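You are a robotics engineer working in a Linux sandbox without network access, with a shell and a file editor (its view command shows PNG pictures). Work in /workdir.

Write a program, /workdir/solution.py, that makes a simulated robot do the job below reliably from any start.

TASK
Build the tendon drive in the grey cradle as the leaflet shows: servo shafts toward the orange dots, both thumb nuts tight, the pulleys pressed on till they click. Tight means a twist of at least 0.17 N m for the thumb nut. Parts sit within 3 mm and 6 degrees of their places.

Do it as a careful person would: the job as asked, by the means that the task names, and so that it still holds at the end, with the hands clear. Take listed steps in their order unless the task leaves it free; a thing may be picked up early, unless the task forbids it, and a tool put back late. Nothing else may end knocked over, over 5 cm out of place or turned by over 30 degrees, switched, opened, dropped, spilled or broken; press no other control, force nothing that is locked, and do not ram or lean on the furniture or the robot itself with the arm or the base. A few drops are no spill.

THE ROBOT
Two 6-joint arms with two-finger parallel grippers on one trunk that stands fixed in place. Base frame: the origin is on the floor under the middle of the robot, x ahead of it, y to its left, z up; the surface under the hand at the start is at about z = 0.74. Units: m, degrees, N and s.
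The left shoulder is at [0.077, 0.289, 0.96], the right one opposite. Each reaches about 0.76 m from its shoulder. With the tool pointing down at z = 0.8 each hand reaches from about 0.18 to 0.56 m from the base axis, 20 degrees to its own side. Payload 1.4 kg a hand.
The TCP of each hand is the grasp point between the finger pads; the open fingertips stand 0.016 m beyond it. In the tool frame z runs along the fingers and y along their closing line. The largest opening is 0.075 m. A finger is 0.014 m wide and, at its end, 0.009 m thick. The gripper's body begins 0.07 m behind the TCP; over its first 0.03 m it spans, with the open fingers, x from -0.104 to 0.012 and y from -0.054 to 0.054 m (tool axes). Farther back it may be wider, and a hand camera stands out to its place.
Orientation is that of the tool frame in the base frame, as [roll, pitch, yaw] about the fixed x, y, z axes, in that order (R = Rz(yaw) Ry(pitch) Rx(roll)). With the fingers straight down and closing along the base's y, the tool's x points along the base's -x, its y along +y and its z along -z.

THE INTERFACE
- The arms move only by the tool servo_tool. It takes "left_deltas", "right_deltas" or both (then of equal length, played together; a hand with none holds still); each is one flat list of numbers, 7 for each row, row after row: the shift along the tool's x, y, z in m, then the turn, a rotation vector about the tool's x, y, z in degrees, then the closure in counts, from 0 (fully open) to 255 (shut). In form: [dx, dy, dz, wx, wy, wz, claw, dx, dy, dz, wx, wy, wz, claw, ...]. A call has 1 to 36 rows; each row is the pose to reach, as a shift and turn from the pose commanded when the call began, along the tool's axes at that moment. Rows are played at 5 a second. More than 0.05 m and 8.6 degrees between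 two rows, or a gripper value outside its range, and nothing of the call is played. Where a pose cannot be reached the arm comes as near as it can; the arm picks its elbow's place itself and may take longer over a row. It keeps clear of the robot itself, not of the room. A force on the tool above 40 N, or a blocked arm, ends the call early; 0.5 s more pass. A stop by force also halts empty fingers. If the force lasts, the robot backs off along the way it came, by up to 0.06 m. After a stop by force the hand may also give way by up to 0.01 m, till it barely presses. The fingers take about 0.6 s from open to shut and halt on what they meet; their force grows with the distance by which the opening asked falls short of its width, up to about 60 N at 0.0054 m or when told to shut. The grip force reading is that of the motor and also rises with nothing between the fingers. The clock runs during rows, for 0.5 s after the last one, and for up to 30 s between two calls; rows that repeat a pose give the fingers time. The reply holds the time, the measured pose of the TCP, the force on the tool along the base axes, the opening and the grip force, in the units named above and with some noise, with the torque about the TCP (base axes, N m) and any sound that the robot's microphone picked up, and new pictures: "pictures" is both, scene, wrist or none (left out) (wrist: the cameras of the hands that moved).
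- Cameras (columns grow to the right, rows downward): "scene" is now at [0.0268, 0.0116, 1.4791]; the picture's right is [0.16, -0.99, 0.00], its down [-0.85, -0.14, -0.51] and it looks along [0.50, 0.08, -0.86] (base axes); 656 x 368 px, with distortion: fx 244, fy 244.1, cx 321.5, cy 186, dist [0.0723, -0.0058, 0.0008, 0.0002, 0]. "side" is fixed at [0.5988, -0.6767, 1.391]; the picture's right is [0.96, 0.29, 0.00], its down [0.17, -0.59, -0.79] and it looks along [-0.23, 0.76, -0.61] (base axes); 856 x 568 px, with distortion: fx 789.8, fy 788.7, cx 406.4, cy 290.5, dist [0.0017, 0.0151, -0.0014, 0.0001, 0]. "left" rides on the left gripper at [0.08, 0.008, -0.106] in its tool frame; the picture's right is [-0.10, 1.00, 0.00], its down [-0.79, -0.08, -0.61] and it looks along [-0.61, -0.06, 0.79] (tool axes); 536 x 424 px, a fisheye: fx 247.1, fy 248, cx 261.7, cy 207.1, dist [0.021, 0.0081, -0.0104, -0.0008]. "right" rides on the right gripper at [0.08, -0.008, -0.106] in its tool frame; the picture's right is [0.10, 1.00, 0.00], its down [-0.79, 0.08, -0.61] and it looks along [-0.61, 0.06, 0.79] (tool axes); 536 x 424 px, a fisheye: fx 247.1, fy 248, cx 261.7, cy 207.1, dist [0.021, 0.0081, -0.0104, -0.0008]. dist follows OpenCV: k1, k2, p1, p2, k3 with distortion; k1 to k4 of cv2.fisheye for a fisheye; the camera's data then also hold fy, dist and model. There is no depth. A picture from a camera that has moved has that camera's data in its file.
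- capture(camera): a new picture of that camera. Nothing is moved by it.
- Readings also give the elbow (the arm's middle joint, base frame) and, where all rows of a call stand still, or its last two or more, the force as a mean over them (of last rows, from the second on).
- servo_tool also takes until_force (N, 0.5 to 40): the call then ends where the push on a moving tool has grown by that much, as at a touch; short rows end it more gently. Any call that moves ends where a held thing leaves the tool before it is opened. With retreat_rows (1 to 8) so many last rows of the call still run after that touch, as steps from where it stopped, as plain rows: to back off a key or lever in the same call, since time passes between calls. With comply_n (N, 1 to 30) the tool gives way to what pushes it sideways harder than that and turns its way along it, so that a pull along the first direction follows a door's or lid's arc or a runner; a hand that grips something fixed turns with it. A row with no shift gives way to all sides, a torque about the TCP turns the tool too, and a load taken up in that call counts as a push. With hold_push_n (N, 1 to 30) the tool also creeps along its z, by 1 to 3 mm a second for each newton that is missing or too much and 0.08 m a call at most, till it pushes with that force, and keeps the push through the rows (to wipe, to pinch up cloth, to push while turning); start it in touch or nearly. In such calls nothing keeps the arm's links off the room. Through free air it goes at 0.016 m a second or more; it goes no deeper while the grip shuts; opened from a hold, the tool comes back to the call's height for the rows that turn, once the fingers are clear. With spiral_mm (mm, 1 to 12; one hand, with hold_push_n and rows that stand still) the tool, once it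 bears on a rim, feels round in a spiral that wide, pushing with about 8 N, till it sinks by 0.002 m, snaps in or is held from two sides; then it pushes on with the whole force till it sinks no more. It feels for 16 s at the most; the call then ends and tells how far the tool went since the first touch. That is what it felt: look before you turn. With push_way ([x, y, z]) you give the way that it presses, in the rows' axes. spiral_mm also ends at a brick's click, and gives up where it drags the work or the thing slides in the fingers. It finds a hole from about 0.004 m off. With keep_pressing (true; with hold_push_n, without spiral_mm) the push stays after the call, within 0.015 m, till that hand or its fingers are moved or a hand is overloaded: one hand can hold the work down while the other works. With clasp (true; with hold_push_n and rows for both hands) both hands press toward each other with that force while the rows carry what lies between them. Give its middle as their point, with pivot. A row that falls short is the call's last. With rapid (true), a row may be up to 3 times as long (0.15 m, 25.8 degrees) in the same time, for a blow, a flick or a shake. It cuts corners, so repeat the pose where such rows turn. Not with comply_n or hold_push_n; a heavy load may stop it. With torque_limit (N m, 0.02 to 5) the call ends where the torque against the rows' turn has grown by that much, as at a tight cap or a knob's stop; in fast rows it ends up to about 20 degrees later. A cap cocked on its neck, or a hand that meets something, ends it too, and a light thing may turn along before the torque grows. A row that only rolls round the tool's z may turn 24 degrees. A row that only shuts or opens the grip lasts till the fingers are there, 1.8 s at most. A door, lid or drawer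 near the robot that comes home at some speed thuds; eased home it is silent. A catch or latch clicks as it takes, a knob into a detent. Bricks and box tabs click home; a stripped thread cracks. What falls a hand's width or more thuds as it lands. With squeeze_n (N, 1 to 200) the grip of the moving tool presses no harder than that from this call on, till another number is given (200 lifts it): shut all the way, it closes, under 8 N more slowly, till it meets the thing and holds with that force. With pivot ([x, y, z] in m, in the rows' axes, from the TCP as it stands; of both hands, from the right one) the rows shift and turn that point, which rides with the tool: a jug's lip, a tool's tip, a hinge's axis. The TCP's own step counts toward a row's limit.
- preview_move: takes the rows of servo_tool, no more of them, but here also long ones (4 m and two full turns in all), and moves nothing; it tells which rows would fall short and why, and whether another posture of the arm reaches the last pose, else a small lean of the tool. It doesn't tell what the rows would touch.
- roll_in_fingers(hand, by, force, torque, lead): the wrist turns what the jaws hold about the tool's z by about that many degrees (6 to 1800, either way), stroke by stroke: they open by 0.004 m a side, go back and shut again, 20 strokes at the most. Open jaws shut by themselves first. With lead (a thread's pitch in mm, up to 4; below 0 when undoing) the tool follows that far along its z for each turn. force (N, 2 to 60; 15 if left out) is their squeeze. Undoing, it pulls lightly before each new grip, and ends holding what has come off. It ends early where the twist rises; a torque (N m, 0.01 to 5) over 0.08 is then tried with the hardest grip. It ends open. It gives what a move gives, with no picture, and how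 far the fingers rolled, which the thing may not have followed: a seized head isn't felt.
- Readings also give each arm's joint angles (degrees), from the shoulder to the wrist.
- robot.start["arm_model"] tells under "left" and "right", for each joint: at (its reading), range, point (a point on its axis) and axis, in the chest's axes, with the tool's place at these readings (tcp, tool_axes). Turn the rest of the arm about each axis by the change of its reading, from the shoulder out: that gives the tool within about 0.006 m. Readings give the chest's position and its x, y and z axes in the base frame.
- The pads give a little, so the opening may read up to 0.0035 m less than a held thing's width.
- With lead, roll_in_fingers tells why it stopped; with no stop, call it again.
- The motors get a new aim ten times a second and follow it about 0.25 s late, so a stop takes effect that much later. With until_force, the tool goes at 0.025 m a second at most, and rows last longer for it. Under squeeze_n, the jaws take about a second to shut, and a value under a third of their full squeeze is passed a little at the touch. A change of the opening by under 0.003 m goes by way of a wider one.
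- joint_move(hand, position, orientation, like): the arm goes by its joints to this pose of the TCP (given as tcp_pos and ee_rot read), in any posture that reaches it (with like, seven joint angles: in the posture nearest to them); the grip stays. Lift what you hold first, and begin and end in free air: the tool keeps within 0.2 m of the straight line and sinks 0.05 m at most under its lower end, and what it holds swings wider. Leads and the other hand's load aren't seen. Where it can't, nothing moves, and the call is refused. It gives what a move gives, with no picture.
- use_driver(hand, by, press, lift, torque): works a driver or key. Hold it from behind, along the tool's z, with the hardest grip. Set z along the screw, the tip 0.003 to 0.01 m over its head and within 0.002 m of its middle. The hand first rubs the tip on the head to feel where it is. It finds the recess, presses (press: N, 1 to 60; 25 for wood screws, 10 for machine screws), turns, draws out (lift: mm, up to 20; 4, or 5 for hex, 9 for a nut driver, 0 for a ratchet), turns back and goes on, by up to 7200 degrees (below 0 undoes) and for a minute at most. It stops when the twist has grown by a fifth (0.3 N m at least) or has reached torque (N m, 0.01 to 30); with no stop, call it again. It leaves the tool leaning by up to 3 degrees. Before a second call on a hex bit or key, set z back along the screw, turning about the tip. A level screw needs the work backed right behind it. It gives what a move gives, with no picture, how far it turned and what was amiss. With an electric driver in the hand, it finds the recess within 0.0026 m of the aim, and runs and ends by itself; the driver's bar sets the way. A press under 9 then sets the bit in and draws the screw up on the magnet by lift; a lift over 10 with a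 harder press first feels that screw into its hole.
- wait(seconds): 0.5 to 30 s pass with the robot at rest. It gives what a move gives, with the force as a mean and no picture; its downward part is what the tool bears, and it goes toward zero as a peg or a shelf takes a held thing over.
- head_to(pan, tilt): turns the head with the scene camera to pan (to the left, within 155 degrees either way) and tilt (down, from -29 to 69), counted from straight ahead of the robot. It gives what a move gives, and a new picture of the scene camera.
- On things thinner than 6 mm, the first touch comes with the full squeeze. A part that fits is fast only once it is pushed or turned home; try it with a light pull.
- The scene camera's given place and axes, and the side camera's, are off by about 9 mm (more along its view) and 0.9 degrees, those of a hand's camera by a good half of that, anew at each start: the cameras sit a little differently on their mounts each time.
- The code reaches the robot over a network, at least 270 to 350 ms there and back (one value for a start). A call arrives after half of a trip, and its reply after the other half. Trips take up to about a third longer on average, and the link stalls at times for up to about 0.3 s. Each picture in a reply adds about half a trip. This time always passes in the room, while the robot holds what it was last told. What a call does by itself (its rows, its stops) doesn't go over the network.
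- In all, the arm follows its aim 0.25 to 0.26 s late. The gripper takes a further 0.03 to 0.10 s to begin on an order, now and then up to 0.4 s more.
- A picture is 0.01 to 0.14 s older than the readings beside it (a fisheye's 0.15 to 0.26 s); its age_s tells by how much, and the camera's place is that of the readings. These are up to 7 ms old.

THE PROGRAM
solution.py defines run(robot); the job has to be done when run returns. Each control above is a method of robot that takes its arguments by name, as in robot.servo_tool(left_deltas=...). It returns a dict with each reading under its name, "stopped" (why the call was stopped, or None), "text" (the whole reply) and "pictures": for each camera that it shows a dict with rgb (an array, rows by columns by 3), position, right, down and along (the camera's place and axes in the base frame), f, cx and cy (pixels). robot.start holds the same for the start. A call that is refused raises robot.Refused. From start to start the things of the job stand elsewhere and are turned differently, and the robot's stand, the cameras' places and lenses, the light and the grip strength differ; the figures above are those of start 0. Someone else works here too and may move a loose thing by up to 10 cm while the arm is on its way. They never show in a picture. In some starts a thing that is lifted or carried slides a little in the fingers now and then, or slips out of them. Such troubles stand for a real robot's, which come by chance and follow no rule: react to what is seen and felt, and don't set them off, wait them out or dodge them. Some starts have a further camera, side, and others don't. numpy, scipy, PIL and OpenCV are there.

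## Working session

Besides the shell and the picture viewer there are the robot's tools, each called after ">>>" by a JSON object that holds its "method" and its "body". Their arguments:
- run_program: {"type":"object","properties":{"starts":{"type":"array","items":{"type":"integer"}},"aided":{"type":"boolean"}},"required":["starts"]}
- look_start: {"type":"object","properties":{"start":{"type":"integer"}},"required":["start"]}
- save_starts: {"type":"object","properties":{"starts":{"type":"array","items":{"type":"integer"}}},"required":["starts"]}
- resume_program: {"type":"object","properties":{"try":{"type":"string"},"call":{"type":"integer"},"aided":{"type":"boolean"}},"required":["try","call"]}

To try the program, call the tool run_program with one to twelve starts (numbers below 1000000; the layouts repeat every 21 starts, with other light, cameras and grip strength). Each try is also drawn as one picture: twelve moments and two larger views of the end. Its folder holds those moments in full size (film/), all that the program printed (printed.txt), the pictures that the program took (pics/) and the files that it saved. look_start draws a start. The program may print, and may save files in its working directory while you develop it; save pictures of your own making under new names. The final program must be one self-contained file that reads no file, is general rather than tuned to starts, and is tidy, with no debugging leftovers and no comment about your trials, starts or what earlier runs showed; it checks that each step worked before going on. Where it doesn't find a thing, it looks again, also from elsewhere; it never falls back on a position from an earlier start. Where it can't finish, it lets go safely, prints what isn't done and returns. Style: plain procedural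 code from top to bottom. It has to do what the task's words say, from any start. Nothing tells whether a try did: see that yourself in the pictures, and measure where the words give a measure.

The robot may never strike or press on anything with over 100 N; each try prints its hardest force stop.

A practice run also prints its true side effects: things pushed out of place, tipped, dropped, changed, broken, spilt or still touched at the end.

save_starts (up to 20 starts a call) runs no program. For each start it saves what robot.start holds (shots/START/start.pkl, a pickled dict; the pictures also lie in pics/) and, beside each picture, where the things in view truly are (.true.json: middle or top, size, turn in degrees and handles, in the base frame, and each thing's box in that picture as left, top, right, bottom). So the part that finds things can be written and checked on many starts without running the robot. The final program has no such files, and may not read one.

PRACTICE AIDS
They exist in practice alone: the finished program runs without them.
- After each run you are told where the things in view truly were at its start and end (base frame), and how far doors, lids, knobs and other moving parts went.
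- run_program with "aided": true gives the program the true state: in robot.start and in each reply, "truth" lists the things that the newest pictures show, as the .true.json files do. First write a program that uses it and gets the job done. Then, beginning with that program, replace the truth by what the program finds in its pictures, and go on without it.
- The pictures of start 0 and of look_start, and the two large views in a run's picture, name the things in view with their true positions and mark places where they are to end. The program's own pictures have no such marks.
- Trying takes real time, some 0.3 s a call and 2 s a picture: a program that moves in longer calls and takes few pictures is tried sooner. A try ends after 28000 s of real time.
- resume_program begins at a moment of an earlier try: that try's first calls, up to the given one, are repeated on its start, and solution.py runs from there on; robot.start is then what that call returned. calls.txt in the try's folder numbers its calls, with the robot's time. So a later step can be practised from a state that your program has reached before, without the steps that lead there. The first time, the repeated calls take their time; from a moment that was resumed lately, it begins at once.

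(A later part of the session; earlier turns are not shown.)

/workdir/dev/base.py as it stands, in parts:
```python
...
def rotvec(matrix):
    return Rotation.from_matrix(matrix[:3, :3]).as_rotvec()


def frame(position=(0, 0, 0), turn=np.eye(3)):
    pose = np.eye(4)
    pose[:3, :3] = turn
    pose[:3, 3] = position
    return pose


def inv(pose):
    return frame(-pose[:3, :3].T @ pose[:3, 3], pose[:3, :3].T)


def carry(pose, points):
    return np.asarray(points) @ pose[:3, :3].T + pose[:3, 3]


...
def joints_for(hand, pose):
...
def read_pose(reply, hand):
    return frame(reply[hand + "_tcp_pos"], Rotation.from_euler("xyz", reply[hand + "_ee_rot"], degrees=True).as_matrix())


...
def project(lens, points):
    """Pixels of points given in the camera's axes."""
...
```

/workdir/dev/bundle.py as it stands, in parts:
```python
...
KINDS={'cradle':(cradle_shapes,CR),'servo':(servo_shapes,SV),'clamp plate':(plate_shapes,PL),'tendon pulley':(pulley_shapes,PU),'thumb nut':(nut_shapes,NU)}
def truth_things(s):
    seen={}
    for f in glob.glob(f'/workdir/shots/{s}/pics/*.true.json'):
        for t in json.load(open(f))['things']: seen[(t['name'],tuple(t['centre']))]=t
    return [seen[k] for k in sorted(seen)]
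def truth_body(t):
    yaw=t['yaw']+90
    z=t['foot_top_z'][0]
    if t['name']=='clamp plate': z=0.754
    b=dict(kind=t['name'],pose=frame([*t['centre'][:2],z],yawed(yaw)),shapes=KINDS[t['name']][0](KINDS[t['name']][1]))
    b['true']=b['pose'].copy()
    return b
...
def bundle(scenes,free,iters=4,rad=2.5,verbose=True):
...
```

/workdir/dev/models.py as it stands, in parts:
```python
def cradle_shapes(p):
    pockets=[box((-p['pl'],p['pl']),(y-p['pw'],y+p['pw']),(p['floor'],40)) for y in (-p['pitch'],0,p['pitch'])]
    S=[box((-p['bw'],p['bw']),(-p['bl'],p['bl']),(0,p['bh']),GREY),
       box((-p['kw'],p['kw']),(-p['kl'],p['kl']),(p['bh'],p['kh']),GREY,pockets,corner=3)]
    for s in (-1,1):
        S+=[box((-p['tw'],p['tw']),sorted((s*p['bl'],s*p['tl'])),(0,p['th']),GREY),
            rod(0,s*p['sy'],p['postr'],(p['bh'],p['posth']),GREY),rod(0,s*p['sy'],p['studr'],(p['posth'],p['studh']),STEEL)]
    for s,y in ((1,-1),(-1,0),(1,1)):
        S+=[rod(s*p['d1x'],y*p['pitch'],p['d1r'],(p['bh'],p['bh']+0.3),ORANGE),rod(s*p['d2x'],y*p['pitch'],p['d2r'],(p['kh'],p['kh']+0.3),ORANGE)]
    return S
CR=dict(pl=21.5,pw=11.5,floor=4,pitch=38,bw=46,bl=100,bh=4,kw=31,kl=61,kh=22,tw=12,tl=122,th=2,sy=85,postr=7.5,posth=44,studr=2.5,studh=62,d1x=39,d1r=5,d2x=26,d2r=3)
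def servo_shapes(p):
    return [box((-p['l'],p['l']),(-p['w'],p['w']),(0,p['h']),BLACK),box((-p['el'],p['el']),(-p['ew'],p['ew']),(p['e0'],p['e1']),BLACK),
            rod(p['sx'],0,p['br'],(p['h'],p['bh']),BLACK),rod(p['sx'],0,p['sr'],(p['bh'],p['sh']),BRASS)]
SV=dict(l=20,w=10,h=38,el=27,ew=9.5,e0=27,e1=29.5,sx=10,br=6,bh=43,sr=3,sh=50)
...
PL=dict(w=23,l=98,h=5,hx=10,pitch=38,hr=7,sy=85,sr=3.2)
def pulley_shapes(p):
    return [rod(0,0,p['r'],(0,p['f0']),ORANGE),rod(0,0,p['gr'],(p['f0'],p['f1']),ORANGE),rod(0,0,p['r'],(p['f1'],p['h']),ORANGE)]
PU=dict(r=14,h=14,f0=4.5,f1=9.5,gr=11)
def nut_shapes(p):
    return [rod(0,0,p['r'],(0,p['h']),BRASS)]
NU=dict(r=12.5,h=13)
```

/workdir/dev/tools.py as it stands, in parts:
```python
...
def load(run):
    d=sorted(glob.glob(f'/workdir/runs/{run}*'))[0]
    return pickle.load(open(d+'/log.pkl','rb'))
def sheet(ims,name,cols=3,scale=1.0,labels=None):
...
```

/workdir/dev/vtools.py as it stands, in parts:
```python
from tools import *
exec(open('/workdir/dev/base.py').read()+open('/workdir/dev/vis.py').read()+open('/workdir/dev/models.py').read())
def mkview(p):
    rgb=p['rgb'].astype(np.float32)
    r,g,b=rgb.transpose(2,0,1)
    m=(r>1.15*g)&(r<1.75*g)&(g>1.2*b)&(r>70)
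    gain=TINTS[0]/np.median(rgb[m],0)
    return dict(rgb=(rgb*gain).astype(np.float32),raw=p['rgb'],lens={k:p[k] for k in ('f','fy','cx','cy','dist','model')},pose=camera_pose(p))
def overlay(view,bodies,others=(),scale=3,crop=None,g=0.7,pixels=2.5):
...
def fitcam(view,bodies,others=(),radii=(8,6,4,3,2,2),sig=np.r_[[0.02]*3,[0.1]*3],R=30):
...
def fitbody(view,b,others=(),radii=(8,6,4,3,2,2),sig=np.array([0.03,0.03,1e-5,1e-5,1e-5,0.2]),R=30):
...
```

View /workdir/tmp/a.png

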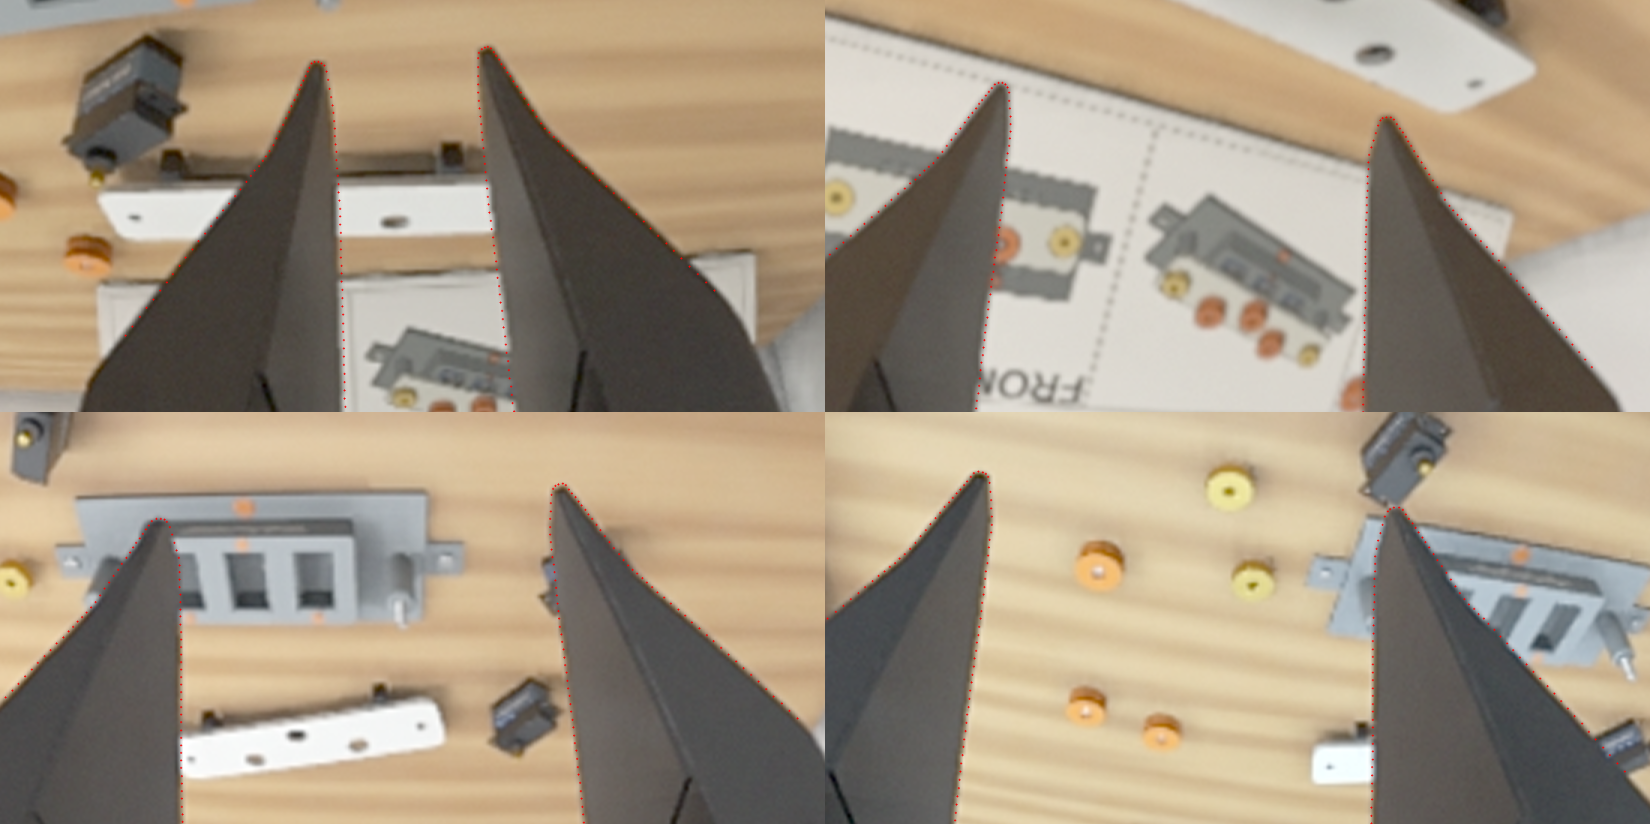

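```bash
cd /workdir; cat > tmp/t7.py <<'E'
import sys;sys.path.insert(0,'/workdir/dev')
from bundle import *
np.set_printoptions(precision=2)
L=load('004')
idx=[i for i,e in enumerate(L) if e['tag'].startswith('step')]
rel=[inv(L[i]['cmd']['left']) for i in idx]
ref=read_pose(L[idx[0]-2]['reply'],'left');c0=L[idx[0]-2]['cmd']['left']
for i in idx:
    cmd=ref@inv(c0)@L[i]['cmd']['left'];r=read_pose(L[i]['reply'],'left')
    print(L[i]['tag'],(cmd-ref)[:3,3]*1e3,(r-ref)[:3,3]*1e3,'q cmd',joints_for('left',cmd)[0]-joints_for('left',ref)[0],'lag',joints_for('left',cmd)[0]-joints_for('left',r)[0])
E
python3 tmp/t7.py
```

```text
step0_1 [0.94 0.   0.34] [0.3 0.  0.2] q cmd [-0.07  0.13 -0.28  0.14 -0.02 -0.07] lag [-0.05  0.1  -0.18  0.08 -0.01 -0.05]
step0_2 [1.88 0.01 0.67] [1.2 0.  0.6] q cmd [-0.14  0.26 -0.56  0.28 -0.04 -0.13] lag [-0.07  0.17 -0.29  0.18 -0.1  -0.15]
step0_3 [2.82 0.01 1.01] [ 3.1 -0.8  1.9] q cmd [-0.2   0.39 -0.85  0.43 -0.06 -0.2 ] lag [-0.09  0.12  0.01  0.07 -0.06 -0.15]
step0_4 [3.77 0.01 1.35] [ 3.9 -0.9  2.1] q cmd [-0.27  0.52 -1.13  0.57 -0.08 -0.26] lag [-0.1   0.22 -0.2   0.3  -0.06 -0.23]
step0_5 [4.71 0.02 1.69] [ 4.8 -1.   1.8] q cmd [-0.34  0.65 -1.42  0.71 -0.1  -0.33] lag [-0.13  0.05 -0.08  0.2  -0.11 -0.28]
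step0_6 [5.65 0.02 2.02] [ 5.7 -0.9  3.3] q cmd [-0.4   0.79 -1.71  0.86 -0.12 -0.39] lag [-0.15  0.24 -0.1   0.12 -0.16 -0.28]
step0_8 [7.53 0.03 2.7 ] [ 7.6 -1.2  3.6] q cmd [-0.54  1.05 -2.28  1.15 -0.16 -0.52] lag [-0.18  0.17 -0.09  0.17 -0.17 -0.32]
step0_6 [5.65 0.02 2.02] [ 7.2 -1.1  3.4] q cmd [-0.4   0.79 -1.71  0.86 -0.12 -0.39] lag [-0.06 -0.03  0.34 -0.04 -0.13 -0.2 ]
step0_5 [4.71 0.02 1.69] [ 6.2 -0.9  2.5] q cmd [-0.34  0.65 -1.42  0.71 -0.1  -0.33] lag [-0.03 -0.22  0.53 -0.24 -0.09 -0.11]
step0_4 [3.77 0.01 1.35] [ 4.3 -0.1  0.9] q cmd [-0.27  0.52 -1.13  0.57 -0.08 -0.26] lag [ 0.01 -0.25  0.29 -0.18 -0.04 -0.01]
step0_3 [2.82 0.01 1.01] [ 2.7  0.6 -0.7] q cmd [-0.2   0.39 -0.85  0.43 -0.06 -0.2 ] lag [ 0.06 -0.35  0.17 -0.17 -0.02 -0.01]
step0_2 [1.88 0.01 0.67] [ 1.8  0.5 -1.7] q cmd [-0.14  0.26 -0.56  0.28 -0.04 -0.13] lag [ 0.04 -0.53  0.3  -0.25 -0.03  0.05]
step0_1 [0.94 0.   0.34] [ 1.   1.9 -2.5] q cmd [-0.07  0.13 -0.28  0.14 -0.02 -0.07] lag [ 0.24 -0.53  0.19 -0.21  0.04  0.14]
step0_0 [0. 0. 0.] [ 0.1  1.2 -2.8] q cmd [ 0.  0. -0.  0.  0.  0.] lag [ 0.16 -0.6   0.3  -0.26  0.05  0.15]
step1_1 [-0.  1. -0.] [-0.5  2.  -3. ] q cmd [-0.13 -0.1   0.16 -0.08 -0.04 -0.12] lag [ 0.09 -0.53  0.16 -0.18  0.03  0.09]
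step1_2 [-0.    2.   -0.01] [-0.7  2.2 -2. ] q cmd [-0.25 -0.2   0.32 -0.16 -0.08 -0.24] lag [-0.05 -0.43  0.24 -0.32 -0.09 -0.13]
step1_3 [-0.01  3.   -0.01] [-0.4  2.6 -2. ] q cmd [-0.38 -0.31  0.48 -0.23 -0.11 -0.37] lag [-0.1  -0.54  0.41 -0.39 -0.1  -0.18]
step1_4 [-0.01  4.   -0.02] [-0.8  3.4 -2.1] q cmd [-0.5  -0.41  0.64 -0.31 -0.15 -0.49] lag [-0.16 -0.51  0.34 -0.37 -0.15 -0.33]
step1_5 [-0.01  5.   -0.02] [-0.7  4.5 -2.2] q cmd [-0.63 -0.51  0.79 -0.39 -0.19 -0.61] lag [-0.18 -0.56  0.4  -0.43 -0.25 -0.36]
step1_6 [-0.01  6.   -0.03] [-0.4  5.3 -2.8] q cmd [-0.76 -0.61  0.95 -0.46 -0.23 -0.73] lag [-0.16 -0.75  0.55 -0.46 -0.17 -0.26]
step1_8 [-0.01  8.   -0.04] [-0.5  7.7 -3.1] q cmd [-1.01 -0.81  1.26 -0.61 -0.3  -0.98] lag [-0.15 -0.76  0.49 -0.44 -0.25 -0.26]
step1_6 [-0.01  6.   -0.03] [-1.1  7.  -3.1] q cmd [-0.76 -0.61  0.95 -0.46 -0.23 -0.73] lag [-0.02 -0.52  0.12 -0.28 -0.19 -0.04]
step1_5 [-0.01  5.   -0.02] [-1.3  6.6 -3.1] q cmd [-0.63 -0.51  0.79 -0.39 -0.19 -0.61] lag [ 0.04 -0.43 -0.02 -0.22 -0.17  0.02]
step1_4 [-0.01  4.   -0.02] [-1.2  6.  -3.1] q cmd [-0.5  -0.41  0.64 -0.31 -0.15 -0.49] lag [ 0.1  -0.4  -0.07 -0.17 -0.12  0.18]
step1_3 [-0.01  3.   -0.01] [-1.8  4.9 -2.8] q cmd [-0.38 -0.31  0.48 -0.23 -0.11 -0.37] lag [ 0.05 -0.18 -0.35  0.   -0.12  0.06]
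step1_2 [-0.    2.   -0.01] [-0.5  3.5 -1.5] q cmd [-0.25 -0.2   0.32 -0.16 -0.08 -0.24] lag [ 0.09 -0.14 -0.11 -0.04 -0.11  0.13]
step1_1 [-0.  1. -0.] [-0.9  2.6 -1.6] q cmd [-0.13 -0.1   0.16 -0.08 -0.04 -0.12] lag [ 0.11 -0.04 -0.31  0.1  -0.02  0.16]
step1_0 [0. 0. 0.] [ 0.1  1.2 -0.2] q cmd [ 0.  0. -0.  0.  0.  0.] lag [ 0.12  0.05 -0.12  0.04 -0.05  0.11]
step2_1 [-0.34  0.    0.94] [-0.2  1.4 -0.1] q cmd [ 0.02 -0.14 -0.02  0.16  0.01  0.02] lag [ 0.17 -0.07 -0.13  0.11  0.04  0.24]
step2_2 [-0.67  0.01  1.88] [-0.9  0.8 -0.1] q cmd [ 0.05 -0.28 -0.04  0.33  0.01  0.05] lag [ 0.09 -0.22 -0.12  0.15  0.07  0.15]
step2_3 [-1.01  0.01  2.82] [-0.9  0.8  0. ] q cmd [ 0.07 -0.42 -0.06  0.49  0.02  0.07] lag [ 0.12 -0.36 -0.13  0.29  0.07  0.17]
step2_4 [-1.35  0.02  3.77] [-1.2  0.9  0.2] q cmd [ 0.1  -0.56 -0.08  0.65  0.03  0.09] lag [ 0.1  -0.46 -0.15  0.36 -0.02  0.14]
step2_5 [-1.69  0.02  4.71] [-1.8  1.1  1. ] q cmd [ 0.12 -0.7  -0.1   0.82  0.04  0.12] lag [ 0.12 -0.47 -0.15  0.29  0.03  0.16]
step2_6 [-2.02  0.02  5.65] [-2.8  0.7  0.9] q cmd [ 0.14 -0.84 -0.12  0.98  0.04  0.14] lag [ 0.05 -0.56 -0.26  0.39  0.06  0.07]
step2_8 [-2.7   0.03  7.53] [-3.4  1.4  3.1] q cmd [ 0.19 -1.12 -0.17  1.31  0.06  0.19] lag [ 0.14 -0.47 -0.33  0.38  0.09  0.16]
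step2_6 [-2.02  0.02  5.65] [-2.6  1.   3.6] q cmd [ 0.14 -0.84 -0.12  0.98  0.04  0.14] lag [ 0.07 -0.26 -0.06 -0.03 -0.01  0.01]
step2_5 [-1.69  0.02  4.71] [-2.5  1.2  3.5] q cmd [ 0.12 -0.7  -0.1   0.82  0.04  0.12] lag [ 0.08 -0.13 -0.05 -0.17 -0.01  0.02]
step2_4 [-1.35  0.02  3.77] [-2.2  1.1  3.5] q cmd [ 0.1  -0.56 -0.08  0.65  0.03  0.09] lag [ 0.1  -0.01 -0.01 -0.28  0.09  0.05]
step2_3 [-1.01  0.01  2.82] [-1.7  0.7  3.5] q cmd [ 0.07 -0.42 -0.06  0.49  0.02  0.07] lag [ 0.04  0.07  0.09 -0.38  0.02  0.  ]
step2_2 [-0.67  0.01  1.88] [-1.6  0.8  3.7] q cmd [ 0.05 -0.28 -0.04  0.33  0.01  0.05] lag [ 0.04  0.22  0.14 -0.59  0.02  0.  ]
step2_1 [-0.34  0.    0.94] [-0.8  0.6  3.5] q cmd [ 0.02 -0.14 -0.02  0.16  0.01  0.02] lag [ 0.04  0.36  0.09 -0.46 -0.02 -0.06]
step2_0 [0. 0. 0.] [-0.1  0.4  2.6] q cmd [ 0.  0. -0.  0.  0.  0.] lag [ 0.05  0.39  0.03 -0.29  0.03 -0.02]
```

```bash
cd /workdir; python3 - <<'E'
import re
s=open('dev/models.py').read()
s=s.replace("(0,p['bh']),GREY","(SK,p['bh']),GREY").replace("(0,p['th'])","(SK,p['th'])").replace("(0,p['h']),BLACK","(SK,p['h']),BLACK").replace("(0,p['f0'])","(SK,p['f0'])").replace("rod(0,0,p['r'],(0,p['h']),BRASS)","rod(0,0,p['r'],(SK,p['h']),BRASS)")
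s=re.sub(r"CR=dict.*","CR=dict(pl=21.07,pw=11.02,floor=6,pitch=38,bw=45.4,bl=99.7,bh=6,kw=31,kl=60,kh=24,tw=11.7,tl=122,th=4,sy=85.2,postr=7.7,posth=42.2,studr=2,studh=59.5,d1x=38.5,d1r=5.7,d2x=26.2,d2r=3.2)",s)
s=re.sub(r"SV=dict.*","SV=dict(l=19.6,w=10,h=37.5,el=27,ew=9.2,e0=28.4,e1=30.1,sx=10.3,br=5.5,bh=43,sr=2.6,sh=50)",s)
s=re.sub(r"PU=dict.*","PU=dict(r=14,h=14,f0=5,f1=10,gr=10)",s)
s="SK=3.0\n"+s
open('dev/models.py','w').write(s)
E
cat > tmp/t8.py <<'E'
import sys;sys.path.insert(0,'/workdir/dev')
from bundle import *
from scipy import ndimage
scenes=[];out={}
for s in range(21):
    d=pickle.load(open(f'shots/{s}/start.pkl','rb'));v=mkview(d['pictures']['side'])
    bodies=[truth_body(t) for t in truth_things(s) if t['name'] in KINDS]
    r0=fitcam(v,bodies,R=20,radii=(8,5,3,2))
    X,Y=np.meshgrid(np.arange(0.3,0.65,0.002),np.arange(-0.25,0.35,0.002),indexing='ij')
    uv=project(v['lens'],carry(inv(v['pose']),np.stack([X,Y,0*X+0.75],-1))).astype(np.float32);im=cv2.remap(v['rgb'],uv,None,1)
    m=((im[...,0]<1.1*im[...,2])&(im[...,1]>45)&(im[...,1]<160)).astype(np.float32)
    sc=cv2.blur(m,(100,45))-0.8*cv2.blur(m,(120,65));k=np.unravel_index(sc.argmax(),sc.shape)
    c=dict(kind='cradle',shapes=cradle_shapes(CR),pose=frame([X[k],Y[k],0.74]));r=fitbody(v,c,bodies)
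    print(s,np.round(r0,2),np.round(r,2),c['pose'][:2,3],np.degrees(rotvec(c['pose'])[2]).round(2))
    scenes.append(([c]+bodies,[v]))
b,g,_=pickle.load(open('tmp/b1.pkl','rb'))
for v in g: v['pose'][2,3]+=0.003
scenes[0]=(b,g)
free={'cradle':[n for n in CR],'servo':list(SV),'clamp plate':list(PL),'tendon pulley':list(PU),'thumb nut':list(NU)}
bundle(scenes,free,6,rad=2)
pickle.dump({s:sc[0][0]['pose'] for s,sc in enumerate(scenes)},open('tmp/cradles.pkl','wb'))
print({s:(round(sc[0][0]['pose'][0,3].item(),4),round(sc[0][0]['pose'][1,3].item(),4),round(np.degrees(rotvec(sc[0][0]['pose'])[2]).item(),1)) for s,sc in enumerate(scenes)})
pickle.dump((b,g),open('tmp/b2.pkl','wb'))
V={v.get('i'):v for v in g}
m=lambda v:[dict(v['mask'],pose=v['pose']@v['mask']['rel'])]
sheet([overlay(V[9],b,m(V[9]),5)[0:750,400:2100],overlay(V[73],b,m(V[73]),5)[200:950,900:2600]],'a',1)
E
time python3 tmp/t8.py
```

```text
0 [0.39 0.63] [0.3  0.54] [0.4357 0.0009] 0.15
1 [0.42 0.51] [0.29 0.6 ] [0.4858 0.0506] 0.08
2 [0.33 0.65] [0.28 0.59] [0.4361 0.0007] -0.03
3 [0.42 0.49] [0.34 0.55] [0.4863 0.0006] -0.12
4 [0.38 0.52] [0.3  0.54] [0.4856 0.0511] -0.04
5 [0.33 0.67] [0.29 0.58] [ 0.4359 -0.0001] 0.24
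6 [0.34 0.53] [0.29 0.57] [0.3849 0.1506] -0.04
7 [0.39 0.53] [0.3  0.58] [0.4356 0.0008] 0.11
8 [0.38 0.54] [0.26 0.56] [ 0.5363 -0.0003] -0.07
9 [0.37 0.61] [0.26 0.65] [0.4863 0.0494] 0.02
10 [0.35 0.61] [0.28 0.56] [0.4362 0.1507] -0.07
11 [0.36 0.56] [0.29 0.6 ] [0.4859 0.1505] -0.12
12 [0.32 0.59] [0.26 0.58] [0.4858 0.0004] -0.08
13 [0.43 0.51] [0.33 0.54] [0.3856 0.0504] -0.01
14 [0.35 0.61] [0.27 0.62] [0.486  0.0003] 0.02
15 [0.37 0.56] [0.29 0.55] [0.4355 0.0502] -0.0
16 [0.4  0.51] [0.26 0.57] [ 0.4861 -0.0004] -0.07
17 [0.36 0.59] [0.29 0.61] [0.4361 0.0999] 0.04
18 [0.33 0.58] [0.29 0.56] [0.3854 0.1006] -0.01
19 [0.34 0.6 ] [0.28 0.59] [0.3859 0.0505] 0.07
20 [0.38 0.52] [0.26 0.59] [0.4364 0.1001] -0.06
0 0.33741405541729197 20719.71900477146
1 0.3084244332358086 21918.19175812579
2 0.302612658567347 22208.469799526705
3 0.299349306170786 22595.43096353793
4 0.29788031510309254 22776.144114302242
5 0.2969719049351947 22850.475327802396
cradle {'pl': 20.75, 'pw': 10.35, 'floor': 5.65, 'pitch': 38.06, 'bw': 45.48, 'bl': 99.64, 'bh': 5.63, 'kw': 31.12, 'kl': 59.96, 'kh': 23.25, 'tw': 11.81, 'tl': 122.25, 'th': 3.14, 'sy': 85.28, 'postr': 7.7, 'posth': 41.45, 'studr': 1.77, 'studh': 58.99, 'd1x': 38.65, 'd1r': 5.59, 'd2x': 26.28, 'd2r': 3.13}
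servo {'l': 19.49, 'w': 9.87, 'h': 37.46, 'el': 26.94, 'ew': 9.12, 'e0': 28.36, 'e1': 30.08, 'sx': 10.07, 'br': 5.95, 'bh': 42.88, 'sr': 2.74, 'sh': 49.89}
clamp plate {'w': 23.09, 'l': 98.24, 'h': 5.15, 'hx': 10.01, 'pitch': 38.06, 'hr': 7.28, 'sy': 85.12, 'sr': 3.08}
tendon pulley {'r': 14.35, 'h': 13.9, 'f0': 5.26, 'f1': 10.37, 'gr': 9.18}
thumb nut {'r': 12.63, 'h': 13.31}
{0: (0.4364, 0.0004, -0.0), 1: (0.4861, 0.0509, 0.1), 2: (0.4361, 0.0011, 0.0), 3: (0.4866, 0.0015, -0.1), 4: (0.4853, 0.0517, -0.0), 5: (0.4356, 0.0003, 0.1), 6: (0.3847, 0.151, -0.0), 7: (0.4358, 0.0014, 0.1), 8: (0.5363, 0.0001, -0.1), 9: (0.4861, 0.0498, -0.0), 10: (0.4364, 0.1513, -0.1), 11: (0.486, 0.1511, -0.1), 12: (0.4857, 0.0009, -0.1), 13: (0.3849, 0.0512, 0.0), 14: (0.4859, 0.0004, 0.0), 15: (0.4353, 0.0504, -0.0), 16: (0.4862, 0.0001, -0.1), 17: (0.4361, 0.1002, 0.1), 18: (0.385, 0.1015, -0.0), 19: (0.3856, 0.0507, 0.1), 20: (0.4365, 0.1004, -0.1)}
real	1m37.174s
user	2m24.459s
sys	0m0.739s
```

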